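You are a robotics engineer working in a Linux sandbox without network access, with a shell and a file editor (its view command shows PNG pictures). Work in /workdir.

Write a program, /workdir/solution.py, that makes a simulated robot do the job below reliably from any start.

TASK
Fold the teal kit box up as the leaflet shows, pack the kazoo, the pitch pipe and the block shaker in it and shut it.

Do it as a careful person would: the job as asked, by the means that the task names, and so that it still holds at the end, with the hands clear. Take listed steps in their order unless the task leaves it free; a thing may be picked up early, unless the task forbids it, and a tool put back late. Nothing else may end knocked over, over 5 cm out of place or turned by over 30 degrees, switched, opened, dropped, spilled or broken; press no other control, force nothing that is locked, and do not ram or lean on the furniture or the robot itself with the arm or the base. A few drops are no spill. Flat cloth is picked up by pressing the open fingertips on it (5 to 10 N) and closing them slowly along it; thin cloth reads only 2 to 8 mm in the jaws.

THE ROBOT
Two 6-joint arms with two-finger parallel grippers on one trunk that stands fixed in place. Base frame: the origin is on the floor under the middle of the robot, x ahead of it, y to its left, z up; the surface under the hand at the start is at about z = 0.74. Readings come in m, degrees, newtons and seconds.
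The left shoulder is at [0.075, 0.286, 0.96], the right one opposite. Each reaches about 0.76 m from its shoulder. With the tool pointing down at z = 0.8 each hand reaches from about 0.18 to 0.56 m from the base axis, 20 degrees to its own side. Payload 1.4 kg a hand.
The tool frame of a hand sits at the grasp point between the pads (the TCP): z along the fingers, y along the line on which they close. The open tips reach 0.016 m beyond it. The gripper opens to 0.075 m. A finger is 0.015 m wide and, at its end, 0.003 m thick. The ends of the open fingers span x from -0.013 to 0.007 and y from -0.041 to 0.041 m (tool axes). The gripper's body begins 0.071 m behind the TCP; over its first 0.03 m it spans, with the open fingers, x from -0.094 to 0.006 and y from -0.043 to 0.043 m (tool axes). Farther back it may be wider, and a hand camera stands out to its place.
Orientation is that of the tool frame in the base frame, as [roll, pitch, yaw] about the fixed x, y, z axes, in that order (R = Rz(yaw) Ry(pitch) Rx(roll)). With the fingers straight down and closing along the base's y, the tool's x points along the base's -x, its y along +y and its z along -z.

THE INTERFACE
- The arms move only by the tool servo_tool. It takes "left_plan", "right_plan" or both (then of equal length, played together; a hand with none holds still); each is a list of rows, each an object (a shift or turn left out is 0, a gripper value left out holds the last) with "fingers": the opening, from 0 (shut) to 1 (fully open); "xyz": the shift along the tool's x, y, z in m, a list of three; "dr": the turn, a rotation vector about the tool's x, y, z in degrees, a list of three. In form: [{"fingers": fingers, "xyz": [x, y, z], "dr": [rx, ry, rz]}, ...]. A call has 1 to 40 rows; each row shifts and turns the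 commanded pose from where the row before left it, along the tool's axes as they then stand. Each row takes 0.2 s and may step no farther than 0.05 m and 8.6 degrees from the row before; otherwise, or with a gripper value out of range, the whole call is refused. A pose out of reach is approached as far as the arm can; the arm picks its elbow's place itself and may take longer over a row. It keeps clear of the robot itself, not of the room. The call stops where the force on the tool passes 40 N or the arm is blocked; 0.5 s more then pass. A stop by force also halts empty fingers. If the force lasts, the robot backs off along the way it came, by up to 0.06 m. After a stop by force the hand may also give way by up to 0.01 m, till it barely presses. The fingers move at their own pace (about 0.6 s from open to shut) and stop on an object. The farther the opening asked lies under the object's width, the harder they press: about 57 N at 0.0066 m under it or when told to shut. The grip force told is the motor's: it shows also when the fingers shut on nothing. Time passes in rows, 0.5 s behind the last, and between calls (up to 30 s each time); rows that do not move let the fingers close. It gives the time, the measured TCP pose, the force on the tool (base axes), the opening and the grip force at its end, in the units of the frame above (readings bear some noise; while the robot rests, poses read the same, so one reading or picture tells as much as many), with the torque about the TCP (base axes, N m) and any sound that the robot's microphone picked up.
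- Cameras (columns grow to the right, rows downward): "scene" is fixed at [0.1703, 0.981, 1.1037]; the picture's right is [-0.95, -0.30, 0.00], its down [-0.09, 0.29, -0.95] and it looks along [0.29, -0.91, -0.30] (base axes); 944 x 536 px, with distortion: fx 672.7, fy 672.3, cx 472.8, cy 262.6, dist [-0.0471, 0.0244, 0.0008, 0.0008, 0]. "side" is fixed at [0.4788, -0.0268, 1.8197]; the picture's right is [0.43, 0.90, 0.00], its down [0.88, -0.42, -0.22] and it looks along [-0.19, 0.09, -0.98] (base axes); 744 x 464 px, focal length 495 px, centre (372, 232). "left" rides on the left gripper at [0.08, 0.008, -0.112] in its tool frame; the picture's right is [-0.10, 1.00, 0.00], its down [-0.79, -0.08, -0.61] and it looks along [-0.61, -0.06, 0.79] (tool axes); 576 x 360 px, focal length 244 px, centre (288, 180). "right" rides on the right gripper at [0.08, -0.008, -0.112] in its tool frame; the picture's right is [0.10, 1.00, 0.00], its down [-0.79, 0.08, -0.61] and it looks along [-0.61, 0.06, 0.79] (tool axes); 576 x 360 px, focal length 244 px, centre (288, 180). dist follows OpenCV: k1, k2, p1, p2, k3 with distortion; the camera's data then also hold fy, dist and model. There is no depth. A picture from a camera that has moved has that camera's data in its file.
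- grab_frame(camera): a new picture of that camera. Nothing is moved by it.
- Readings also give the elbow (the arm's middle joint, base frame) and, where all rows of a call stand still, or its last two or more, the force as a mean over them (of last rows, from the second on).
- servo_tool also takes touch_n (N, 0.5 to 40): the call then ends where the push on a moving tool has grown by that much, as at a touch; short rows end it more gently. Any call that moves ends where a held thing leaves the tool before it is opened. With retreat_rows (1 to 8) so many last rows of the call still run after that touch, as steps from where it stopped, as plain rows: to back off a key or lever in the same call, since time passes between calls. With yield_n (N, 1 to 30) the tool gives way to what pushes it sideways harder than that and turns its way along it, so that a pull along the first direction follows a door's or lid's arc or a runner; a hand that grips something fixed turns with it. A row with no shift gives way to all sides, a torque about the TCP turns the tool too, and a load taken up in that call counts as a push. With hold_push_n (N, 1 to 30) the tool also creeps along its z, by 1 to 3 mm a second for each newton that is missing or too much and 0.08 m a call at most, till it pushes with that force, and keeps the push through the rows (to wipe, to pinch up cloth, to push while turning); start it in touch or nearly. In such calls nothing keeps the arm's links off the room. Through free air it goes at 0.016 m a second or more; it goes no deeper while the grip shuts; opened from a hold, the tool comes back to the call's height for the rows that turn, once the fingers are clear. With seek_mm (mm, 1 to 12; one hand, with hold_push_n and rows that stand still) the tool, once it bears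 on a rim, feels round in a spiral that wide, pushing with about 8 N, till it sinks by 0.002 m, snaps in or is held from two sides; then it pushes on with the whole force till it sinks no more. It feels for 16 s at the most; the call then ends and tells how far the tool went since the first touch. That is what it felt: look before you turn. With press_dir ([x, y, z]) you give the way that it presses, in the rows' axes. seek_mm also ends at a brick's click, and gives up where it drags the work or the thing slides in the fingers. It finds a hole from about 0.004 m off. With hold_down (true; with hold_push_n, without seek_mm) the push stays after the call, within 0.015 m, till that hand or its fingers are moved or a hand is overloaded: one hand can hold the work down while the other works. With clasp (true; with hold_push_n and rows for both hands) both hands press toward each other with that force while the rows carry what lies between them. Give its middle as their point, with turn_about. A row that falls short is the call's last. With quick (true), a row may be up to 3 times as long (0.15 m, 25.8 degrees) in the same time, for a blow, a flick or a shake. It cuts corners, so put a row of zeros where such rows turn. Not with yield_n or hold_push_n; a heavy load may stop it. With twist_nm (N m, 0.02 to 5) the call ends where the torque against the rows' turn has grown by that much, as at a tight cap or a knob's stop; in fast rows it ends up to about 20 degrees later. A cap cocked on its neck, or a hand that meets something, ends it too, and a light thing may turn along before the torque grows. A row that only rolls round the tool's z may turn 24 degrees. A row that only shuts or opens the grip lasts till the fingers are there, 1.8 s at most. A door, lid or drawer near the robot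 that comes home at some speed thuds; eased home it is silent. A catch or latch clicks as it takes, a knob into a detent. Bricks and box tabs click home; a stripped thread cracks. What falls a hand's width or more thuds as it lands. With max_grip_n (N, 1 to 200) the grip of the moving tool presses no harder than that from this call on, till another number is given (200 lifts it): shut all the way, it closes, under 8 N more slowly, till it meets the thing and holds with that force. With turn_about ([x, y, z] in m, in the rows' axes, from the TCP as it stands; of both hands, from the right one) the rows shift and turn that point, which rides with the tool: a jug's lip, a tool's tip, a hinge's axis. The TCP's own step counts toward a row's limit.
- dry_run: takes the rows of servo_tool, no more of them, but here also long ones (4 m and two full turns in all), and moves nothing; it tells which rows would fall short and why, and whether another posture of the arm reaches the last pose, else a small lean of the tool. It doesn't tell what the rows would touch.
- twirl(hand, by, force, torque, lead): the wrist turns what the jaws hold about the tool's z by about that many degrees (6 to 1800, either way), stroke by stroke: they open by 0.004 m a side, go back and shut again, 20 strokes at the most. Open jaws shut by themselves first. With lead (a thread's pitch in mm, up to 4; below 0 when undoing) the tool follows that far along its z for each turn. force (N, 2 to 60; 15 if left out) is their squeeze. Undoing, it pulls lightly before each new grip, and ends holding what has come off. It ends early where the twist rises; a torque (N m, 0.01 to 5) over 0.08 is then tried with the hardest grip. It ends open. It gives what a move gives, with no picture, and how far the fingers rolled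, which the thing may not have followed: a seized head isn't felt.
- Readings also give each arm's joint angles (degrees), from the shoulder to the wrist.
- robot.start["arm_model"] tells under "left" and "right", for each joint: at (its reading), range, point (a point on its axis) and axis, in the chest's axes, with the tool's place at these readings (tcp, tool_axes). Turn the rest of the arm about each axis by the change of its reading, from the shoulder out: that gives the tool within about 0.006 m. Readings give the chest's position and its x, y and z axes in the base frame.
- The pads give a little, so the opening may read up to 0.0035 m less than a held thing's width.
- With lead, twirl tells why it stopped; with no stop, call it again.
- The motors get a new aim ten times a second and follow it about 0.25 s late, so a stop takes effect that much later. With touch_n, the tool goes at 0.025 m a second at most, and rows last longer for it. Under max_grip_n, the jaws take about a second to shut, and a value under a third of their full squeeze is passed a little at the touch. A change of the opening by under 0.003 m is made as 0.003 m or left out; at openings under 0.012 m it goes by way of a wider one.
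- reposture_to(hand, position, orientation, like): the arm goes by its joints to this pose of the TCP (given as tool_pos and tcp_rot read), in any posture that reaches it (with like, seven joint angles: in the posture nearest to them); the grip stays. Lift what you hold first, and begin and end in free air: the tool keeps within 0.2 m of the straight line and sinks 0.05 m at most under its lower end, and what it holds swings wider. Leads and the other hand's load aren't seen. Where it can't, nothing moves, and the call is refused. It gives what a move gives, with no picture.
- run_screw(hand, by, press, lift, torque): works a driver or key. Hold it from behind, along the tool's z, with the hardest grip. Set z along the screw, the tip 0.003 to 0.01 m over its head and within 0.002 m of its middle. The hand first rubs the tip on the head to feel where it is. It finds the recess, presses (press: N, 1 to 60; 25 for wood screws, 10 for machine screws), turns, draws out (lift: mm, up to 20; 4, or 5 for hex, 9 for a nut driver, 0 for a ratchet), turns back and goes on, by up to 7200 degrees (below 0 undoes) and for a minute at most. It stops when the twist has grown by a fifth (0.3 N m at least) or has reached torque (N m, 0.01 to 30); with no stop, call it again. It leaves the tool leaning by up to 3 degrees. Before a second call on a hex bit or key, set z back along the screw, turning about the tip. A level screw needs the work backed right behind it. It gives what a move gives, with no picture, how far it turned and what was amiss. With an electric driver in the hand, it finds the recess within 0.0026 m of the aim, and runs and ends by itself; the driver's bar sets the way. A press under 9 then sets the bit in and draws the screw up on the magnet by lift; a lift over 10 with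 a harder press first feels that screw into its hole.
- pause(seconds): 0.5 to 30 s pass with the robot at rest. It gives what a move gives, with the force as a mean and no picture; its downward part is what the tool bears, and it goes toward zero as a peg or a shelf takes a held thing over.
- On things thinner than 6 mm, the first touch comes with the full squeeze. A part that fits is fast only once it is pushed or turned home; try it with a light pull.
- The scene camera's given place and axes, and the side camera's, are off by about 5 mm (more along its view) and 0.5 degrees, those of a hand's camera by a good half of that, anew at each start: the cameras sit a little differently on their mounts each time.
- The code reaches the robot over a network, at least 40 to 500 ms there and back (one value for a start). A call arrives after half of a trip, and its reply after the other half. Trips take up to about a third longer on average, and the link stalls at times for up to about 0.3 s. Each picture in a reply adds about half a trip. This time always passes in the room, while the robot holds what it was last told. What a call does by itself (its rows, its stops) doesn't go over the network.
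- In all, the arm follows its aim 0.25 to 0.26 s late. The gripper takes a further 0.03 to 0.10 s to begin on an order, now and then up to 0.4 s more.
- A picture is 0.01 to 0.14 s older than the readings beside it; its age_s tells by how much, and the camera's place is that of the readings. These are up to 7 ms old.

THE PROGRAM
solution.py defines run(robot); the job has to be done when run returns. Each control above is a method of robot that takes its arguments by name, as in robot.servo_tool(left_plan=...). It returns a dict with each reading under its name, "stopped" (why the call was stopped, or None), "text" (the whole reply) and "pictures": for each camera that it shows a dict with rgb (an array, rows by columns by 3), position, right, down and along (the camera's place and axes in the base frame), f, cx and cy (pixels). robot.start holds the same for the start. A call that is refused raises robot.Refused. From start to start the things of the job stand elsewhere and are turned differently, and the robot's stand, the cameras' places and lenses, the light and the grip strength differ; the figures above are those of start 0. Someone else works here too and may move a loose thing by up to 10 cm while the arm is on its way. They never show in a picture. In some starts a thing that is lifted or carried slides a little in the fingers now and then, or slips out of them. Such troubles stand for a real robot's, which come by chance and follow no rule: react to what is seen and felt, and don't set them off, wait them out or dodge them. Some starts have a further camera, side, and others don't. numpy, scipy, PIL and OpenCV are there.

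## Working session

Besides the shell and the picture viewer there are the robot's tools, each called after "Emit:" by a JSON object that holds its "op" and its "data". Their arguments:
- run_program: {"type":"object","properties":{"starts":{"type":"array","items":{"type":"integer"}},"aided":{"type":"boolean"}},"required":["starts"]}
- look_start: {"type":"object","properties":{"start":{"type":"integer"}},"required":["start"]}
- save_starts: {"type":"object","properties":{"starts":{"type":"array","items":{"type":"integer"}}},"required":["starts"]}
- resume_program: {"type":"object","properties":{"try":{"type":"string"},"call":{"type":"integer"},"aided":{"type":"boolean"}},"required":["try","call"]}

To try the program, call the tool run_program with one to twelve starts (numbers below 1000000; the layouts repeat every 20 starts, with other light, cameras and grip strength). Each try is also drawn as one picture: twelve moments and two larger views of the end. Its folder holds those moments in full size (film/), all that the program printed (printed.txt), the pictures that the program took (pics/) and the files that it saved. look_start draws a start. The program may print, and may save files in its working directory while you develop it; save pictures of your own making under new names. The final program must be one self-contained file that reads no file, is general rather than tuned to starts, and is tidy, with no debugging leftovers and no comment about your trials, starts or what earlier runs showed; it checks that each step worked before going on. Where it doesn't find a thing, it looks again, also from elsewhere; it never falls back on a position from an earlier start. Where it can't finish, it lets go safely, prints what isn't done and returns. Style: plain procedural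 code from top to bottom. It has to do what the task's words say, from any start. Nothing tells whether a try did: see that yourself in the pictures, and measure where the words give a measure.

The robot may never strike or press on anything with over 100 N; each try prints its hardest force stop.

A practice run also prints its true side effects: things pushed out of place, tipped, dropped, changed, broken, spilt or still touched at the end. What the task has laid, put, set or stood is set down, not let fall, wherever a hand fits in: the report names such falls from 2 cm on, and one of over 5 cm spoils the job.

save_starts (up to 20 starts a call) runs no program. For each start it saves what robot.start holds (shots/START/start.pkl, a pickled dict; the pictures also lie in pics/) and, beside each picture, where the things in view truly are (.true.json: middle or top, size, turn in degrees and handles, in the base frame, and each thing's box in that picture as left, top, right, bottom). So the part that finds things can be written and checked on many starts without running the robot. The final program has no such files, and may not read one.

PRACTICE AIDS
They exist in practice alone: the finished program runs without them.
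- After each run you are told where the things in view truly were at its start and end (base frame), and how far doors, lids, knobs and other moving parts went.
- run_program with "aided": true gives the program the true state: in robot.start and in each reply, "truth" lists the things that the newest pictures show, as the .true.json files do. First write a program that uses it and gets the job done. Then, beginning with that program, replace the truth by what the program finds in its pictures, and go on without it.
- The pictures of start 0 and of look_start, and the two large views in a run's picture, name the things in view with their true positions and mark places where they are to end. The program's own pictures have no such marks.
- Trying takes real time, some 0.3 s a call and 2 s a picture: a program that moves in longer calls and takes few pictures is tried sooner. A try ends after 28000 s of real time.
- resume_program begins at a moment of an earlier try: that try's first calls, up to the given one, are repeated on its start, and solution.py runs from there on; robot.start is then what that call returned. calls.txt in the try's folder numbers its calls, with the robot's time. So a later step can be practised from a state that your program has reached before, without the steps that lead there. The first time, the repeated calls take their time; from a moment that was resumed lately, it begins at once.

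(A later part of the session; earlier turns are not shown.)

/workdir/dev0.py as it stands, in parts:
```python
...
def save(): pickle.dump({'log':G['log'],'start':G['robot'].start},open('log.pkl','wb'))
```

```bash
cd /workdir && cat src/b_vis.py
```

```text
# ---------------------------------------------------------------- the box's shape

def both_halves(half):
    return half + [(-x, y) for x, y in half[::-1]]


def mirrored(outline):
    return [(-x, y) for x, y in outline[::-1]]


CARD = 3.0
SIDE = [(81.5, -83.2), (126.6, -83.2), (126.6, 83.2), (81.5, 83.2)]
FRONT_EAR = [(84.5, -83.2), (84.5, -140.8), (114.5, -140.8), (125.6, -121), (125.6, -83.2)]
BACK_EAR = [(84.5, 83.2), (125.6, 83.2), (125.6, 114), (114.5, 134), (84.5, 134)]
WING = [(77, 136.5), (86, 139.5), (96, 147.5), (105, 160), (113.5, 178), (113.5, 274), (77, 288)]
# Each panel of the flat blank, in mm: the panel that it hangs on, a point and the axis of its crease, its outline.
PANELS = {
    'floor': (None, (0, 0), (0, 0), both_halves([(81.5, -86.5), (81.5, 86.5)])),
    'near side': ('floor', (-81.5, 0), (0, 1), mirrored(SIDE)),
    'far side': ('floor', (81.5, 0), (0, -1), SIDE),
    'near front ear': ('near side', (0, -83.2), (-1, 0), mirrored(FRONT_EAR)),
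    'far front ear': ('far side', (0, -83.2), (-1, 0), FRONT_EAR),
    'near back ear': ('near side', (0, 83.2), (1, 0), mirrored(BACK_EAR)),
    'far back ear': ('far side', (0, 83.2), (1, 0), BACK_EAR),
    'front wall': ('floor', (0, -86.5), (-1, 0), both_halves([(83, -131.7), (83, -86.5)])),
    'wall top': ('front wall', (0, -131.7), (-1, 0), both_halves([(79, -138.4), (79, -131.7)])),
    'inner wall': ('wall top', (0, -138.4), (-1, 0), both_halves(
        [(27.5, -180.8), (29.5, -183.4), (60.5, -183.4), (62.5, -180.8), (76.5, -180.8), (79, -138.4)])),
    'back wall': ('floor', (0, 86.5), (1, 0), both_halves([(81.5, 86.5), (81.5, 131.6)])),
    'lid': ('back wall', (0, 131.6), (1, 0), both_halves([(77, 131.6), (77, 295.2)])),
    'near wing': ('lid', (-77, 0), (0, 1), mirrored(WING)),
    'far wing': ('lid', (77, 0), (0, -1), WING),
    'lid flap': ('lid', (0, 295.2), (1, 0), both_halves([(72.5, 295.2), (60, 331.2)])),
}


def panel_frames(angles):
    """For each panel the rotation and shift that take it from the flat blank to its folded place."""
    frames = {}
    for name, (parent, point, axis, _) in PANELS.items():
        R0, t0 = frames.get(parent, (np.eye(3), np.array([0, 0, CARD / 2])))
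        R, p = turn(np.array([*axis, 0]) * angles.get(name, 0)), np.array([*point, 0])
        frames[name] = R0 @ R, R0 @ (p - R @ p) + t0
    return frames


def on_panel(name, xyz, angles=None):
    """Where a point of the flat blank (z from the card's middle) stands in the box's frame."""
    R, t = panel_frames(S['angles'] if angles is None else angles)[name]
    return np.asarray(xyz, float) @ R.T + t


def angle(*names):
    return sum(S['angles'].get(name, 0) for name in names)


def hangs_on(panel, crease):
    return panel is not None and (panel == crease or hangs_on(PANELS[panel][0], crease))


def rim_samples(spacing=4.0):
    """Points along every panel's outline, with the outline's direction and the panel's number."""
    points, ways, owners = [], [], []
    for number, panel in enumerate(PANELS.values()):
        outline = np.array(panel[3], float)
        for a, b in zip(outline, np.roll(outline, -1, 0)):
            n = int(np.linalg.norm(b - a) / spacing)
            for i in range(n):
                points.append([*(a + (b - a) * (i + 0.5) / n), 0])
                ways.append([*unit(b - a), 0])
                owners.append(number)
    return np.array(points), np.array(ways), np.array(owners)


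def blank_raster():
    """The number of the panel at each quarter millimetre of the flat blank, and -1 beside it."""
    raster = np.full((2200, 1120), -1, np.int8)
    for number, panel in enumerate(PANELS.values()):
        cv2.fillPoly(raster, [np.round((panel[3] - RASTER_CORNER) * 64 - 8).astype(np.int32)], number, shift=4)
    return raster


RASTER_CORNER = np.array([-140, -200])
RASTER = blank_raster()
RIM, RIM_WAY, RIM_OWNER = rim_samples()


def cast(p, rays, frames, names=PANELS, behind=None):
    """How far rays from p go till they meet these panels, and whether they meet a teal face or a cut edge."""
    def panel_at(xy):
        column, row = np.clip((xy - RASTER_CORNER) * 4, 0, np.array(RASTER.shape[::-1]) - 1).astype(int).T
        return RASTER[row, column]

    depth, teal = behind or (np.full(len(rays), 1e6), np.zeros(len(rays), bool))
    for number, name in enumerate(PANELS):
        if name in names:
            A, t = frames[name]
            start, ways = (p - t) @ A, rays @ A
            near, far = [(np.sign(start[2]) * face * CARD / 2 - start[2]) / (ways[:, 2] + 1e-12) for face in (1, -1)]
            first, last = [panel_at(start[:2] + s[:, None] * ways[:, :2]) for s in (near, far)]
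            distance = np.where(first == number, near, far)
            hit = ((first == number) | (last == number)) & (distance > 0) & (distance < depth)
            depth, teal = np.where(hit, distance, depth), np.where(hit, first >= 0, teal)
    return depth, teal


# ---------------------------------------------------------------- pictures

def camera_axes(picture):
    return Rotation.from_matrix(np.array([picture['right'], picture['down'], picture['along']]).T).as_matrix()


def project(picture, p, R, points):
    """Pixels of points for a camera at p with the axes R."""
    q = (points - p) @ R
    xy = q[..., :2] / np.maximum(q[..., 2:], 1e-6)
    if 'dist' in picture:
        k1, k2 = picture['dist'][:2]
        r2 = np.minimum((xy ** 2).sum(-1, keepdims=True), 1.5)
        xy = xy * (1 + k1 * r2 + k2 * r2 ** 2)
    return xy * [picture['f'], picture.get('fy', picture['f'])] + [picture['cx'] - 0.5, picture['cy'] - 0.5]


def sample(image, pixels):
    return map_coordinates(image, [pixels[..., 1], pixels[..., 0]], order=1, mode='nearest')


def rays_through(picture, R, pixels):
    """Directions, of depth 1, through pixels of a hand's camera."""
    xy = (pixels - [picture['cx'] - 0.5, picture['cy'] - 0.5]) / picture['f']
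    return np.c_[xy, np.ones(len(xy))] @ R.T


def beside_gripper(picture, gap):
    """1 for the pixels of a hand's camera that its own gripper does not cover."""
    half = gap / 2
    finger = np.array([(7, half, 16), (7, half + 3, 16), (-13, half, 16), (7, half + 23, -47),
                       (7, half + 25, -70), (-60, half, -60)])
    body = np.array([(x, y, z) for x in (-60, 7) for y in (-46, 46) for z in (-64, -90)])
    covered = np.zeros(picture['rgb'].shape[:2], np.uint8)
    for part in (finger, finger * [1, -1, 1], body):
        corners = project(picture, *camera_on_hand(picture, S['est']), part * MM)
        cv2.fillConvexPoly(covered, cv2.convexHull(corners.astype(np.int32)), 1)
    return 1 - cv2.dilate(covered, np.ones((13, 13), np.uint8)).astype(np.float32)


def prepared(picture, hand=None):
    """A picture with its colour layers; a hand's also with the joint readings and the camera's nominal mount."""
    picture = dict(picture, hand=hand, usable=np.ones(picture['rgb'].shape[:2], np.float32))
    if hand:
        p, R = read_pose(hand)
        picture.update(q=read_joints(hand), gap=gap_of(hand),
                       mount=(R.T @ (picture['position'] - p), R.T @ camera_axes(picture)))
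        picture['usable'] = beside_gripper(picture, picture['gap'])
    r, g, b = cv2.GaussianBlur(picture['rgb'].astype(np.float32), (0, 0), 0.7).transpose(2, 0, 1)
    share = 2 * (np.minimum(g, b) - r) / (g + b + 30)
    picture.update(level=(g + b) / 2 - r, share=share, green=g,
                   teal=np.clip((share - 0.17) / 0.12, -1, 1) * np.clip(np.maximum(r, g) / 20, 0, 1) * picture['usable'])
    return picture


def grab(camera):
    return prepared(S['robot'].grab_frame(camera=camera)['pictures'][camera], camera if camera in HANDS else None)


def camera_on_hand(picture, est):
    cal = est[CAL[picture['hand']]]
    return picture['mount'][0] + cal[6:9] * MM, turn(cal[9:12]) @ picture['mount'][1]


def camera_pose(picture, est=None):
    """True place (m) and axes of a camera in the base frame."""
    if not picture['hand']:
        return np.array(picture['position']), camera_axes(picture)
    est = S['est'] if est is None else est
    p, R = true_forward(picture['hand'], picture['q'], est)[:2]
    shift, axes = camera_on_hand(picture, est)
    return p + R @ shift, R @ axes


def camera_in_box(picture, est=None):
    p, R = camera_pose(picture, est)
    origin, axes = box_frame(None if est is None else est[BOX])
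    return (p - origin) @ axes / MM, axes.T @ R


def slopes(function):
    """Jacobian of a function of the estimate."""
    value = function(S['est'])
    return np.array([(function(S['est'] + 0.01 * e) - value) / 0.01 for e in np.eye(len(S['est']))]).T


def find_tip(rgb, near, half=20, zoom=4):
    """Pixel of a fingertip's apex: the top of the grey finger against the coloured card."""
    u, v = np.round(near).astype(int) - half
    patch = cv2.resize(rgb[v:v + 2 * half, u:u + 2 * half].astype(np.float32), None, fx=zoom, fy=zoom,
                       interpolation=cv2.INTER_CUBIC)
    colour = patch[..., 1:].mean(2) - patch[..., 0]
    card = np.median(colour[:6 * zoom])
    count, labels, stats, _ = cv2.connectedComponentsWithStats((colour < card / 2).astype(np.uint8))
    if card < 25 or count < 2:
        return None
    finger = 1 + np.argmax(stats[1:, 4] * (stats[1:, 1] + stats[1:, 3] == len(patch)))
    top = stats[finger, 1]
    columns = np.nonzero(labels[top:top + 2 * zoom] == finger)[1]
    if top < 3 or np.ptp(columns) > 8 * zoom:
        return None
    return np.array([u + (columns.mean() + 0.5) / zoom, v + top / zoom]) - 0.5


def learn_mount(picture):
    """Correct the camera's place on the hand by where the open fingertips show."""
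    half = (picture['gap'] / 2 + 1.5) * MM
    apexes = np.array([[0.0065, -half, 0.015], [0.0065, half, 0.015]])

    def expected(est):
        return project(picture, *camera_on_hand(picture, est), apexes).ravel()

    seen = [find_tip(picture['rgb'], pixel) for pixel in expected(S['est']).reshape(2, 2)]
    if any(pixel is None for pixel in seen):
        return False
    J, surprise = slopes(expected), np.ravel(seen) - expected(S['est'])
    spread = J @ S['cov'] @ J.T + 0.4 ** 2 * np.eye(4)
    if surprise @ np.linalg.solve(spread, surprise) > 25:
        return False
    gain = S['cov'] @ J.T @ np.linalg.inv(spread)
    S['est'] = S['est'] + gain @ surprise
    S['cov'] = S['cov'] - gain @ J @ S['cov']
    return True


def edge_matches(picture, p, R, angles, reach, ignore):
    """Points where the model's teal ends, their normals in the picture, and how far along these it truly ends.

    Also tells the panels of these points, and of all that were looked for.
    """
    frames = panel_frames(angles)
    A, t = (np.array(part)[RIM_OWNER] for part in zip(*frames.values()))
    facing = np.sign(((p - t) * A[:, :, 2]).sum(1, keepdims=True))
    middle, way = np.einsum('nij,nj->ni', A, RIM) + t, np.einsum('nij,nj->ni', A, RIM_WAY) * facing
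    points = np.r_[middle + facing * A[:, :, 2] * CARD / 2, middle - facing * A[:, :, 2] * CARD / 2]
    owners, pixels = np.tile(RIM_OWNER, 2), project(picture, p, R, points)
    along = project(picture, p, R, points + 0.1 * np.r_[way, -way]) - pixels
    normals = np.c_[-along[:, 1], along[:, 0]] / (np.linalg.norm(along, axis=1, keepdims=True) + 1e-12)
    distance = (points - p) @ R[:, 2]
    keep = (pixels > 3).all(1) & (pixels < np.array(picture['teal'].shape[::-1]) - 4).all(1) & (distance > 20)
    keep &= (sample(picture['usable'], pixels) > 0.9) & ~ignore[owners]
    points, owners, pixels, normals, distance = (part[keep] for part in (points, owners, pixels, normals, distance))
    (depth_in, teal_in), (depth_out, teal_out), (_, teal_far) = (
        cast(p, rays_through(picture, R, pixels + k * normals), frames) for k in (-1.2, 1.2, 7 if reach > 8 else 1.8))
    keep = teal_in & ~teal_out & ~teal_far & (np.minimum(abs(depth_in - distance), abs(depth_out - distance)) < 8)
    points, owners, pixels, normals = (part[keep] for part in (points, owners, pixels, normals))

    steps = np.arange(-reach - 3, reach + 3.01, 0.5)
    lines = pixels[:, None] + steps[None, :, None] * normals[:, None]
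    level, share, green, usable = (sample(picture[layer], lines) for layer in ('level', 'share', 'green', 'usable'))
    drop = level[:, 4:-8] - level[:, 8:-4]
    beyond = share[:, 12:] if reach > 8 else np.minimum(share[:, 9:-3], share[:, 12:])
    card = (share > 0.25) | ((green < 14) & (reach <= 8))   # in deep shade the teal is black
    score = drop / (green[:, :-12] + 40) * (card[:, :-12] & (beyond < 0.17) & (usable[:, 12:] > 0.5))
    score *= np.exp(-0.5 * (steps[6:-6] / reach) ** 2)
    rows, best = np.arange(len(score)), np.clip(score.argmax(1), 1, score.shape[1] - 2)
    a, b, c = drop[rows, best - 1], drop[rows, best], drop[rows, best + 1]
    shifts = steps[6:-6][best] + 0.5 * np.clip(0.5 * (a - c) / np.minimum(a - 2 * b + c, -1e-3), -1, 1)
    found = score[rows, best] > 0.08
    return points[found], normals[found], shifts[found], owners[found], owners


def best_cover(picture, p, R, creases, candidates, every=1):
    """Of these sets of angles for the creases, the one with which the model's teal covers the picture's best."""
    rows, columns = 2 * np.array(np.nonzero(picture['teal'][::2, ::2]))[:, ::every]
    rays, evidence = rays_through(picture, R, np.c_[columns, rows]), picture['teal'][rows, columns]
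    moving = [name for name in PANELS if any(hangs_on(name, crease) for crease in creases)]
    behind = cast(p, rays, panel_frames(S['angles']), set(PANELS) - set(moving))

    def cover(degrees):
        return evidence @ cast(p, rays, panel_frames({**S['angles'], **dict(zip(creases, degrees))}), moving, behind)[1]

    return dict(zip(creases, max(candidates, key=cover)))


def best_angles(picture, p, R, creases):
    """Search the angles of these creases, coarsely and then finely."""
    step = 3 * len(creases)
    best = best_cover(picture, p, R, creases, product(range(0, 115, step), repeat=len(creases)), len(creases) ** 2)
    return best_cover(picture, p, R, creases, product(*(a + np.arange(-2, 3) * step / 3 for a in best.values())))


def fit_box(picture, creases=()):
    """Fit the box's edges in a hand's picture; correct the estimate and these creases' angles, and tell if it fits."""
    p0, R0 = camera_in_box(picture)

    def view(est):
        p, R = camera_in_box(picture, est)
        return np.r_[p, turn_of(R @ R0.T)]

    H = slopes(view)
    view_cov = H @ S['cov'] @ H.T + np.diag(np.square([1.2, 1.2, 0.8, 0.2, 0.2, 0.2]))
    prior = np.eye(6 + len(creases)) / 6.0 ** 2
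    prior[:6, :6] = np.linalg.inv(view_cov)
    moved_by = np.array([[hangs_on(name, crease) for name in PANELS] for crease in creases], bool).reshape(-1, len(PANELS))
    loose = np.array([hangs_on(name, S['loose']) for name in PANELS])
    x, start, unknown = np.zeros(len(prior)), dict(S['angles']), moved_by.any(0)
    for reach in (40, 30, 20, 12, 8, 5, 6, 4, 3, 3):
        p, R = p0 + x[:3], turn(x[3:6]) @ R0
        if reach == 6 and creases:
            start.update(best_angles(picture, p, R, creases))
            unknown[:] = False
        angles = {**start, **{crease: start.get(crease, 0) + d for crease, d in zip(creases, x[6:])}}
        points, normals, shifts, owners, sought = edge_matches(picture, p, R, angles, reach, unknown | loose)
        if len(points) < 12 and reach > 8:
            continue
        if len(points) < 12:
            return False
        motions = [-np.tile(e, (len(points), 1)) for e in np.eye(3)]
        motions += [-np.radians(np.cross(e, points - p)) for e in np.eye(3)]
        for crease, moves in zip(creases, moved_by):
            A, t = panel_frames(angles)[crease]
            hinge, axis = (A[:, :2] @ part for part in PANELS[crease][1:3])
            motions.append(np.radians(np.cross(axis, points - hinge - t)) * moves[owners, None])
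        pixels = project(picture, p, R, points)
        J = np.array([((project(picture, p, R, points + 0.01 * m) - pixels) * normals).sum(1) / 0.01 for m in motions]).T
        scale, change = max(0.7, reach / 4), np.zeros(len(x))
        for k in range(5):
            weights = (1 / (1 + ((shifts - J @ change) / scale) ** 2) ** 2 if k else np.full(len(J), 0.25)) / (2 * scale) ** 2
            information = J.T @ (J * weights[:, None]) + prior
            change = np.linalg.solve(information, J.T @ (weights * shifts) - prior @ x)
        x += change
    good = abs(shifts - J @ change) < 1.3
    S['fit'] = (p0 + x[:3], turn(x[3:6]) @ R0, {**start, **{crease: start[crease] + d for crease, d in zip(creases, x[6:])}}, good.sum(), len(J), len(sought), x, [int((good & moves[owners]).sum()) for moves in moved_by])  # DEV
    as_expected = not creases and np.linalg.norm(x[:3]) < 6
    if good.sum() < max(40, (0.3 if as_expected else 0.4) * len(sought)):
        return False
    if any(moves[owners[good]].sum() < 0.3 * moves[sought].sum() - 3 for moves in moved_by):
        return False
    gain = S['cov'] @ H.T @ prior[:6, :6]
    S['est'] = S['est'] + gain @ x[:6]
    S['cov'] = S['cov'] - gain @ (view_cov - np.linalg.inv(information)[:6, :6]) @ gain.T
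    S['angles'].update({crease: start[crease] + d for crease, d in zip(creases, x[6:])})
    return True


def box_may_have_moved(mm, degrees):
    S['cov'][BOX, BOX] += np.diag(np.square([mm, mm, degrees]))
```

```bash
cd /workdir && python3 - <<'E'
import glob, os, numpy as np
from PIL import Image, ImageDraw
ps = sorted(glob.glob('runs/116_start236/pics/*.png'), key=lambda p:int(os.path.basename(p).split('_')[0]))[-20:]
W,H=384,240
im = Image.new('RGB',(4*W,5*H))
for i,p in enumerate(ps):
    a=Image.open(p).convert('RGB').resize((W,H)); ImageDraw.Draw(a).text((3,3),os.path.basename(p),fill=(255,255,0)); im.paste(a,((i%4)*W,(i//4)*H))
im.save('my/m236.png')
E
```

```text
(no output)
```

View /workdir/my/m236.png

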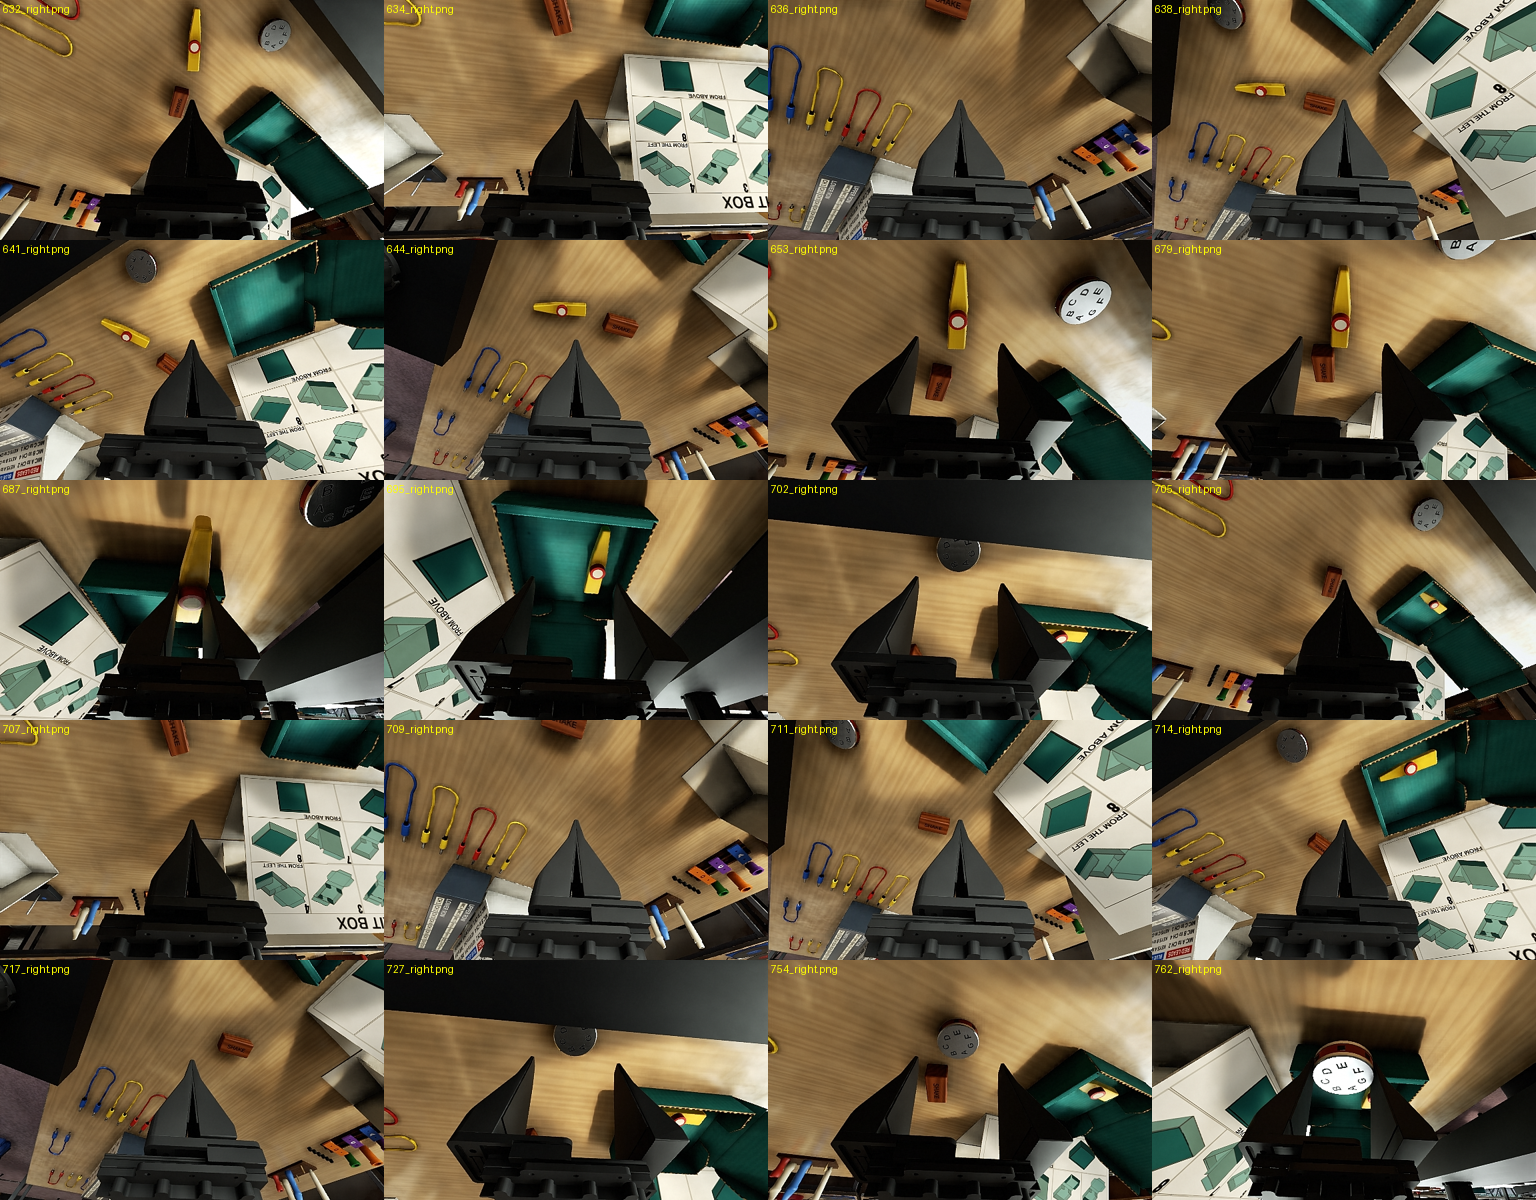

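```bash
cd /workdir && cat src/c_find.py; grep -n "measure_box\|find_box\|box_may_have_moved" src/*.py; ls runs/116_start236/pics | wc -l; ls runs/116_start236
```

```text
# ---------------------------------------------------------------- finding things

# Length and width of each instrument, and the heights between which its colour shows, in mm.
ITEMS = {'pitch pipe': (52, 52, (16, 18)), 'kazoo': (108, 22, (0, 13)), 'block shaker': (70, 34, (0, 30))}
SHAPES = {**ITEMS, 'kazoo cap': (21, 21, (16, 24))}


def from_above(picture, layer, centre, half, step, height):
    """A picture's layer redrawn on a level plane (mm), rows along x and columns along y; 0 where it isn't seen."""
    x, y = np.meshgrid(*(c + np.arange(-h, h + 1, step) for c, h in np.broadcast(centre, half)), indexing='ij')
    points = np.stack([x, y, np.full(x.shape, height)], -1) * MM + TABLE_Z * UP
    p, R = camera_pose(picture)
    pixels = project(picture, p, R, points).astype(np.float32)
    return cv2.remap(layer * picture['usable'], pixels, None, cv2.INTER_LINEAR) * ((points - p) @ R[:, 2] > 0.03)


def match_shape(pictures, layers, outlines, yaws, centre, half, step, height):
    """Score (1 at best), x, y and yaw at which a flat shape covers the layers' evidence and its surroundings don't."""
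    total = sum(from_above(picture, layer, centre, half, step, height) for picture, layer in zip(pictures, layers))
    seen = sum(from_above(picture, 1, centre, half, step, height) for picture in pictures)
    evidence = (total / np.maximum(seen, 1)).astype(np.float32)
    size = max(np.linalg.norm(outline, axis=1).max() for outline in outlines)
    band = int(np.ceil((8 + size / 20) / step))
    radius = int(size / step) + band + 2
    best = (-1, 0, 0, 0)
    for yaw in yaws:
        shape = np.zeros((2 * radius + 1, 2 * radius + 1), np.float32)
        for outline in outlines:
            corners = (outline @ turn([0, 0, yaw])[:2, :2].T)[:, ::-1] / step + radius
            cv2.fillPoly(shape, [np.round(corners * 16).astype(np.int32)], 1, shift=4)
        ring = cv2.dilate(shape, cv2.getStructuringElement(cv2.MORPH_ELLIPSE, (2 * band + 1, 2 * band + 1))) - shape
        inside, around = (cv2.filter2D(evidence, -1, part / part.sum(), borderType=cv2.BORDER_CONSTANT) for part in (shape, ring))
        scores = np.minimum(inside, -around) / 2 + (inside - around) / 4
        place = np.subtract(centre, half) + step * np.array(np.unravel_index(scores.argmax(), scores.shape))
        best = max(best, (scores.max(), *place, yaw))
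    return best


def find_box(pictures):
    """Search the whole table for the box's outline; put the estimate there, and tell if it was found."""
    outlines = [on_panel(name, np.c_[panel[3], np.zeros(len(panel[3]))])[:, :2] for name, panel in PANELS.items()]
    score, *place = match_shape(pictures, [picture['teal'] for picture in pictures], outlines,
                                range(-60, 61, 3), (400, 100), 600, 5, CARD)
    if score > 0.3:
        S['est'][BOX] = place
        box_may_have_moved(15, 4)
    return score > 0.3


def measure_box(picture, creases=()):
    """Fit the box near where it last stood, or else wherever the picture shows it; tell if that worked."""
    box_may_have_moved(3, 1)
    known = S['est'].copy(), S['cov'].copy()
    if fit_box(picture, creases) or (find_box([picture]) and fit_box(picture, creases)):
        return True
    S['est'], S['cov'] = known
    return False


def look(hand, waypoint, *creases):
    """Look at the box from a waypoint, or failing that from places near it; measure its place and these creases."""
    side = 1 if hand == 'left' else -1
    for shift in ((0, 0, 0), (-10, 25, 50), (-20, -25, 100), (-30, 60, 20)):
        p = waypoint[0] + np.array(shift) * [1, side, 1] * MM
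        try:
            travel(hand, (p, leant(hand, [p], waypoint[1]), 75, NO_PUSH))
        except Failed:
            continue
        picture = grab(hand)
        if S['mounted'].count(hand) < 2 and learn_mount(picture):
            S['mounted'].append(hand)
        if measure_box(picture, creases):
            return picture
    raise Failed('the box does not look as it should')


def look_over_box():
    look('left', at((-10, 70, 140), aim(0)))


def hues(picture):
    """Logarithms of red over green and of green over blue, and the latter's value for the table's wood.

    The wood also tells the camera's colour cast, which is taken out of the red.
    """
    logs = np.log(cv2.GaussianBlur(picture['rgb'].astype(np.float32), (0, 0), 0.8) + 8)
    red, yellow = logs[..., 0] - logs[..., 1], logs[..., 1] - logs[..., 2]
    wood = (red > 0.03) & (red < 0.45) & (yellow > 0.18) & (yellow < 0.7)
    if not wood.any():
        return red, yellow, 0.35
    return red - np.median((red - 0.75 * yellow)[wood]) - 0.055, yellow, np.median(yellow[wood])


def item_evidence(picture, name):
    """From -1 to 1, how far each pixel has the colour of this instrument."""
    red, yellow, wood = hues(picture)
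    cap = cv2.morphologyEx((red - 0.55) / 0.1, cv2.MORPH_CLOSE, np.ones((21, 21)))
    if name == 'pitch pipe':
        margin = np.min([(0.6 * wood - yellow) / 0.06, (0.25 - abs(red)) / 0.08, (picture['green'] - 22) / 8], 0)
    elif name == 'block shaker':
        margin = np.min([red - 0.1, red - 0.75 * yellow - 0.05, yellow - 0.03, 1.3 - red], 0) / 0.06
    elif name == 'kazoo':
        around = cv2.medianBlur(np.clip(100 * yellow, 0, 255).astype(np.uint8), 61) / 100
        pale = np.minimum((yellow - around - 0.18) / 0.08, np.maximum((yellow - wood - 0.2) / 0.15, 0))   # under glare
        body = np.min([np.maximum((yellow - 0.9) / 0.2, pale), (0.6 - red) / 0.1, (red + 0.2) / 0.1], 0)
        margin = np.maximum(body, np.minimum(cap, 0))
    else:
        margin = cap
    return np.clip(margin, -1, 1).astype(np.float32)


def footprint(name):
    """An instrument's outline, lengthwise along x."""
    circle = [(np.cos(a), np.sin(a)) for a in np.linspace(0, 2 * np.pi, 24)]
    corners = {'kazoo': [(1, 1), (0, 1), (-1, 0.4), (-1, -0.4), (0, -1), (1, -1)],
               'block shaker': [(1, 1), (-1, 1), (-1, -1), (1, -1)]}
    return np.array(corners.get(name, circle)) * SHAPES[name][:2] / 2


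def shadow(name, picture, xy, yaw):
    """The outline, about its middle, of the piece of table that an instrument at this place hides from a camera."""
    eye = camera_pose(picture)[0] / MM - [*xy, TABLE_Z / MM]
    outline = footprint(name) @ turn([0, 0, yaw])[:2, :2].T
    points = [eye[:2] + (outline - eye[:2]) * eye[2] / (eye[2] - height) for height in SHAPES[name][2]]
    return cv2.convexHull(np.concatenate(points).astype(np.float32))[:, 0]


def spot_item(name, pictures, centre, half, step):
    """x, y (mm) and yaw of an instrument within half of centre, or None.

    It is sought as a flat shape and then fitted as a solid. The kazoo's red cap tells its middle, and tells
    it from other yellow things where its shape is in doubt.
    """
    span = {'kazoo': 360, 'block shaker': 180}.get(name, 1)
    layers = [item_evidence(picture, name) for picture in pictures]
    rough, *xy, _ = match_shape(pictures, layers, [footprint(name)], range(0, span, 6), centre, half, step, np.mean(SHAPES[name][2]))
    score, *place = max(match_shape([picture], [layer], [shadow(name, picture, xy, yaw)], [0], xy, 130, 1.5, 0)[:3] + (yaw,)
                        for picture, layer in zip(pictures, layers) for yaw in range(0, span, 3))
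    if rough < 0.2 or max(rough, score) < 0.42 or np.linalg.norm(np.subtract(place[:2], xy)) > 45:
        return None
    if name == 'kazoo':
        cap = spot_item('kazoo cap', pictures, place[:2], 75, 1.5)
        if cap is not None:
            place[:2] = cap[:2]
        elif score < 0.5:
            return None
    return np.array(place, float)


def look_down_on(hand, x, y, yaw):
    """A picture of the table round a place (mm), with the fingers shut so that they hide little of it."""
    p = np.array([x, y, 220]) * MM + TABLE_Z * UP
    travel(hand, (p, leant(hand, [p], aim(yaw)), 0, NO_PUSH))
    return grab(hand)


def survey(names, shift=0):
    """Look over the table on the right, with the views shifted by so much, for these instruments; tell the pictures."""
    views = (310, -260, 30), (460, -180, 0), (470, -260, -60), (400, -70, -60), (270, -70, -30), (300, -200, -60)
    pictures = [look_down_on('right', x, y + shift, yaw + shift / 3) for x, y, yaw in views]
    S['items'].update({name: spot_item(name, pictures, (474, -200), (276, 321), 3) for name in names})
    return pictures


def bare_table(pictures, centre, half, step):
    """A map round a place (mm) of where any of the pictures shows the table's wood."""
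    bare = 0
    for picture in pictures:
        red, yellow, wood = hues(picture)
        wooden = (yellow > 0.5 * wood) & (yellow < 0.85) & (red > 0) & (red < 0.75 * yellow + 0.04)
        bare = np.maximum(bare, from_above(picture, wooden.astype(np.float32), centre, half, step, 0))
    return bare


def bare_spots(pictures):
    """Places (mm) in easy reach of the right hand that have nothing near but instruments, the handiest first."""
    centre, half, step = np.array([410, -290]), 180, 5
    places = centre - half + step * np.moveaxis(np.indices((2 * half // step + 1,) * 2), 0, -1)
    bare = bare_table(pictures, centre, half, step)
    for name, place in S['items'].items():
        if place is not None:
            bare[np.linalg.norm(places - place[:2], axis=2) < ITEMS[name][0] / 2 + 25] = 1
    roomy = (cv2.blur(bare, (23, 25)) > 0.93) & (abs(places - centre) <= [80, 100]).all(2)
    return sorted(places[roomy], key=lambda spot: np.linalg.norm(spot - [370, -210]))


def free_table_beyond(pictures):
    """How far from the robot (x, mm) the table is bare behind the blank, where the leaflet stands."""
    origin, axes = box_frame()
    blank = (origin / MM + RIM @ axes.T)[:, 0].max()
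    free = bare_table(pictures, (blank, origin[1] / MM), 120, 2)[65:].mean(1) > 0.7
    return blank + 10 + 2 * np.argmin(np.r_[free, False])
src/a_core.py:203:    box_may_have_moved(30, 8)
src/b_vis.py:345:def box_may_have_moved(mm, degrees):
src/c_find.py:41:def find_box(pictures):
src/c_find.py:48:        box_may_have_moved(15, 4)
src/c_find.py:52:def measure_box(picture, creases=()):
src/c_find.py:54:    box_may_have_moved(3, 1)
src/c_find.py:56:    if fit_box(picture, creases) or (find_box([picture]) and fit_box(picture, creases)):
src/c_find.py:74:        if measure_box(picture, creases):
src/d_fold.py:44:    box_may_have_moved(5 + 0.1 * np.linalg.norm((goal - first)[:2]), 3)
src/d_fold.py:123:    box_may_have_moved(*((4, 1) if holds('right') else (12, 3)))
src/d_fold.py:140:            box_may_have_moved(8, 3)
src/e_pack.py:169:        measure_box(grab('right'))
src/e_pack.py:198:        box_may_have_moved(6, 1)
src/e_pack.py:269:    box_may_have_moved(8, 2)
src/f_main.py:16:        if find_box(pictures):
src/f_main.py:43:    box_may_have_moved(8, 3)
186
calls.txt
film
film.png
pics
printed.txt
solution.py
```

```bash
cd /workdir && ls src; cat src/z_*.py | head -150; cat fits.py; ls runs | tail -40
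```

```text
a_core.py
b_vis.py
c_find.py
d_fold.py
e_pack.py
f_main.py
z_dev.py


# ---------------------------------------------------------------- DEV ONLY
import pickle, os, re, builtins, sys, time as _time
from PIL import Image
np.set_printoptions(precision=1, suppress=True, linewidth=200)
TN = {'left side': 'near side', 'right side': 'far side', 'left front ear': 'near front ear', 'right front ear': 'far front ear',
      'left back ear': 'near back ear', 'right back ear': 'far back ear', 'left lid wing': 'near wing', 'right lid wing': 'far wing'}
SHORT = {'near side': 'nS', 'far side': 'fS', 'near front ear': 'nFE', 'far front ear': 'fFE', 'near back ear': 'nBE', 'far back ear': 'fBE',
         'front wall': 'FW', 'wall top': 'WT', 'inner wall': 'IW', 'back wall': 'BW', 'lid': 'L', 'near wing': 'nW', 'far wing': 'fW', 'lid flap': 'LF'}
D = {'n': 0, 'truth': {}, 'calls': 0, 'fresh': set(), 'last': {}, 't0': _time.time(), 'notes': []}
def log(*a, f='log.txt'):
    with open(f, 'a') as h: builtins.print(*a, file=h)
def print(*a): log('!!', *a)
def true_angles(): return {n: t['now'] for n, t in D['truth'].items() if 'now' in t}
def true_box():
    b = D['truth'].get('teal kit box'); return np.array([b['centre'][0] * 1000, b['centre'][1] * 1000, b['yaw']]) if b else np.full(3, np.nan)
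def true_item(n):
    b = D['truth'].get(n); return np.array([b['centre'][0] * 1000, b['centre'][1] * 1000, b['yaw'] % 180, b['centre'][2] * 1000 - 740, b['tilt']]) if b else np.full(5, np.nan)
def angs(a): return ' '.join(f'{SHORT[n]}{v:.0f}' for n, v in a.items() if abs(v) > 0.5)
class Spy:
    def __init__(s, robot): s.r = robot; s.start = robot.start; s.Refused = robot.Refused; s.see(robot.start)
    def see(s, r):
        D['fresh'] = set()
        for t in r.get('truth') or []:
            n = t['name'].replace('teal kit box ', ''); D['truth'][TN.get(n, n)] = t; D['fresh'].add(TN.get(n, n))
    def __getattr__(s, k):
        def f(**kw):
            r = getattr(s.r, k)(**kw)
            if k == 'dry_run':
                D['dry'] = D.get('dry', 0) + 1; D['calls'] += D.get('drycount', 1)
                if 'short' in r['text']: log('   dry', sys._getframe(3).f_code.co_name, r['text'][:170], f='trace.txt')
                return r
            D['calls'] += 1; s.see(r)
            if k == 'grab_frame': return r
            if 'out of reach' in r['text'] or r['stopped']: log('   TEXT', ' / '.join(l for l in r['text'].splitlines() if 'reach' in l or 'stop' in l)[:330])
            fr, chain = sys._getframe(1), []
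            while fr and fr.f_code.co_name != 'run':
                if fr.f_code.co_name not in ('send', 'play', 'move', 'w', 'wait', '<listcomp>', '_look', '_pinch', 'exp', 'go'): chain.append(f'{fr.f_code.co_name}:{fr.f_lineno}')
                fr = fr.f_back
            keep_, S['reply'] = S['reply'], r
            a = true_angles(); ch = {n: v for n, v in a.items() if abs(v - D['last'].get(n, 0)) > 0.7}; D['last'].update(ch)
            hs = [h for h in HANDS if h + '_plan' in kw]
            log(D['calls'], f"{r['time']:.0f}s", '<'.join(chain[:2]), '|', ' '.join(f'{SHORT[n]}{v:.0f}' for n, v in ch.items()), '| B', true_box(),
                *[f"| {h[0]}{tip_in_box(h)} g{gap_of(h):.1f}/{r[h + '_grasp_force']:.0f} F{(np.array(r[h + '_force']) @ box_frame()[1]).round()}" for h in hs],
                *[l for l in r['text'].splitlines() if 'heard' in l], r['stopped'] or '', f='trace.txt')
            if D.get('pinch') and k == 'servo_tool':
                ph, crease = 'left', D['pinch']; inward = np.cross([*PANELS[crease][2], 0.0], UP); y = box_frame()[1].T @ tip_pose(ph)[1][:, 1]
                i = (tip_in_box(ph) - [*PANELS[crease][1], 0]) @ inward + abs(y @ inward) * gap_of(ph) / 2
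                if r[ph + '_force'][2] > 8: D['notes'].append(f"i{i:.0f} g{gap_of(ph):.0f} F{r[ph + '_force'][2]:.0f} A{a.get(crease, 0):.0f}" + (f"+{a.get('wall top', 0):.0f}" if crease == 'inner wall' else ''))
            S['reply'] = keep_
            for l in r['text'].splitlines():
                if 'heard' in l: log('   SOUND', l)
            return r
        return f
def say(tag='', hands=()):
    log(f"[{D['calls']} {S['reply']['time']:.0f}s real {_time.time() - D['t0']:.0f}] {tag} |", angs(true_angles()), '| box', true_box(),
        *[f"| {h[0]} {tip_in_box(h)} g{gap_of(h):.1f}" for h in hands])
def overlay(c, p, R, ang, s=1.0):
    im = cv2.resize(c['rgb'], None, fx=s, fy=s, interpolation=cv2.INTER_CUBIC)
    for n, (A, t) in panel_frames(ang).items():
        o = np.array(PANELS[n][3]) @ A[:, :2].T + t + np.sign((p - t) @ A[:, 2]) * CARD / 2 * A[:, 2]
        cv2.polylines(im, [np.clip(((project(c, p, R, o) + .5) * s - .5) * 8, -1e5, 1e5).astype(np.int32)], True, (255, 0, 0), 1, cv2.LINE_AA, 3)
    return im
def shot(cam, tag=''):
    c = S['robot'].grab_frame(camera=cam)['pictures'][cam]; im = c['rgb']
    if cam not in HANDS:
        o, B = box_frame(); ctr = o + B @ [0, D.get('focus', 0), 0.05]; uv = project(c, c['position'], camera_axes(c), ctr); w = 0.27 * c['f'] / np.linalg.norm(ctr - c['position'])
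        im = np.array(Image.fromarray(im).resize((640, 400), Image.BICUBIC) if w > 400 else Image.fromarray(im).crop((int(uv[0] - w), int(uv[1] - w * .625), int(uv[0] + w), int(uv[1] + w * .625))).resize((640, 400), Image.BICUBIC))
    keep(im, tag)
def keep(im, tag):
    os.makedirs('v', exist_ok=True); Image.fromarray(im).save(f"v/{D['calls']:03d}_{tag.replace(' ', '_')}.png")
def state(): return {k: v for k, v in S.items() if k != 'robot'}
def dump(name):
    pickle.dump(({**state(), 'reply': {k: v for k, v in S['reply'].items() if k != 'pictures'}}, D), open(f'st_{name}.pkl', 'wb'))
def restore(robot, path):
    s, d = pickle.load(open(path, 'rb')); S.update({'loose': None, 'source': None, 'again': False, **s}); D.update(d, t0=_time.time()); S['robot'] = Spy(robot)
def slim(p): return {**{k: v for k, v in p.items() if k not in ('usable', 'level', 'share', 'green', 'teal', 'rgb')}, 'png': cv2.imencode('.png', p['rgb'])[1]}
def save_case(kind, obj):
    os.makedirs('c', exist_ok=True); D['n'] += 1; pickle.dump(obj, open(f"c/{kind}_{D['calls']:03d}_{D['n']}.pkl", 'wb'))
_fit_box, _spot_item, _pinch, _begin, _free, _let_go = fit_box, spot_item, pinch, begin, free_table_beyond, let_go
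def fit_box(picture, creases=()):
    before = pickle.loads(pickle.dumps({k: S[k] for k in ('est', 'cov', 'angles', 'arm', 'loose')})); S['fit'] = None
    ok = _fit_box(picture, creases); f = S['fit']; a = true_angles()
    save_case('fit', dict(S=before, picture=slim(picture), creases=list(creases), angles=a, box=true_box(), ok=ok))
    log(f"  {D['calls']} fit {picture['hand'][0]} {'ok' if ok else 'BAD'}", *([f'{f[3]}/{f[5]} d{f[6][:3].round()}', ' '.join(f'{SHORT[c]}{f[2][c]:.0f}/{a.get(c, np.nan):.0f}(n{n})' for c, n in zip(creases, f[7]))] if f else []),
        'box', S['est'][BOX].round(), 'err', (S['est'][BOX] - true_box()).round())
    return ok
def spot_item(name, pictures, centre, half, step):
    r = _spot_item(name, pictures, centre, half, step); t = true_item(name)
    if name not in ITEMS: return r
    save_case('spot', dict(S={k: S[k] for k in ('est', 'cov', 'angles', 'arm')}, pictures=[slim(p) for p in pictures], name=name, args=(centre, half, step), true=t))
    if r is not None or not (np.abs(t[:2] - centre) > half).any(): log(f"  {D['calls']} spot {name[:5]} n{len(pictures)}", r, 'true', t)
    return r
def pinch(name, *a):
    D['pinch'] = name; D['notes'] = []
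    try: _pinch(name, *a)
    finally: D['pinch'] = None; log('     pinch', SHORT[name], ' | '.join(D['notes']), f"bias {S['landing'].get(name, 0):.0f}")
def begin(robot): _begin(Spy(robot))
_lid_opening = lid_opening
def lid_opening():
    r = _lid_opening(); a = true_angles(); log(f"  {D['calls']} LID open {r:.0f} true {180 - a['lid'] - a['back wall']:.1f} LF{a['lid flap']:.0f}"); return r
def free_table_beyond(pictures):
    r = _free(pictures); l = D['truth'].get('leaflet')
    save_case('free', dict(S={k: S[k] for k in ('est', 'cov', 'angles', 'arm')}, pictures=[slim(p) for p in pictures], leaflet=l))
    log(f'  room {r:.0f}', l and (l['centre'], l['size'], l['yaw'])); return r
def let_go():
    say('FAILED', HANDS); shot('scene', 'failed'); _let_go()
def _wrap(i, step):
    def w():
        step(); say(f'== {i} {step.__name__}'); dump(str(i))
        if i >= 7: shot('scene', step.__name__); dump(str(i))
        log(f"   resume {i} at {D['calls']}")
    return w
STEPS = [(what, _wrap(i, step)) for i, (what, step) in enumerate(STEPS)]
_run = run
def go(robot, first=0, last=99, path=None):
    global STEPS, begin
    STEPS = STEPS[first:last + 1]
    if path: begin = lambda robot: restore(robot, path)
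    _run(robot)
def run(robot):
    import traceback
    try: exp(robot)
    except Exception as e:
        log('ERR', repr(e), [f'{f.name}:{f.line[:70]}' for f in traceback.extract_tb(e.__traceback__)[1:]][-4:])
        try: say('end'); shot('scene', 'err')
        except Exception: pass
def same_start(run, step): return f"/workdir/runs/{run:03d}_start{os.getcwd().split('start')[-1]}/st_{step}.pkl"
exec(open('/workdir/cases.py').read())
import sys
from multiprocessing import Pool
cv2.setNumThreads(1)
def one(f):
    c=load(f); S['fit']=None; ok=fit_box(c['picture'],c['creases']); t=S['fit'] or [0]*6
    return f.split('runs/')[1].replace('/c/fit','').replace('start','').rsplit('_',1)[0],int(c['ok']),int(ok),int(t[3]),int(t[5]),(S['est'][BOX]-c['box']).round().astype(int).tolist()
if __name__=='__main__':
    fs=[f for p in sys.argv[1:] for f in sorted(glob.glob(f'/workdir/runs/{p}'))]
    for r in Pool(2).map(one,fs):
        if not (r[1] and r[2] and r[3]>0.55*r[4]): print(*r)
109_start110
109_start116
109_start136
110_start200
110_start201
110_start202
110_start203
110_start204
110_start205
110_start206
110_start207
110_start208
110_start209
111_start210
111_start211
111_start212
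111_start213
111_start214
111_start215
111_start216
111_start217
111_start218
111_start219
112_start214
113_start214
114_start214
115_start101
115_start110
115_start214
115_start74
116_start230
116_start231
116_start232
116_start233
116_start234
116_start235
116_start236
116_start237
116_start238
116_start239
```

```bash
cd /workdir && cat runs/116_start236/pics/762_right.json; ls shots | head -40; ls runs/109_start*/ | head -40; nproc
```

```text
{"position": [0.381, -0.1827, 0.908], "right": [-0.9988, -0.0376, -0.0336], "down": [-0.0496, 0.6118, 0.7895], "along": [-0.0091, 0.7902, -0.6129], "f": 244.1, "cx": 288.0, "cy": 180.0, "age_s": 0.031}0
1
10
11
12
13
14
15
16
17
18
19
2
3
4
5
6
7
8
9
runs/109_start101/:
c
calls.txt
film
film.png
log.txt
pics
printed.txt
solution.py
st_0.pkl
st_1.pkl
st_10.pkl
st_11.pkl
st_12.pkl
st_2.pkl
st_3.pkl
st_4.pkl
st_5.pkl
st_6.pkl
st_7.pkl
st_8.pkl
st_9.pkl
trace.txt
v

runs/109_start103/:
c
calls.txt
film
film.png
log.txt
pics
printed.txt
solution.py
st_0.pkl
st_1.pkl
st_10.pkl
st_11.pkl
st_12.pkl
st_2.pkl
2
```

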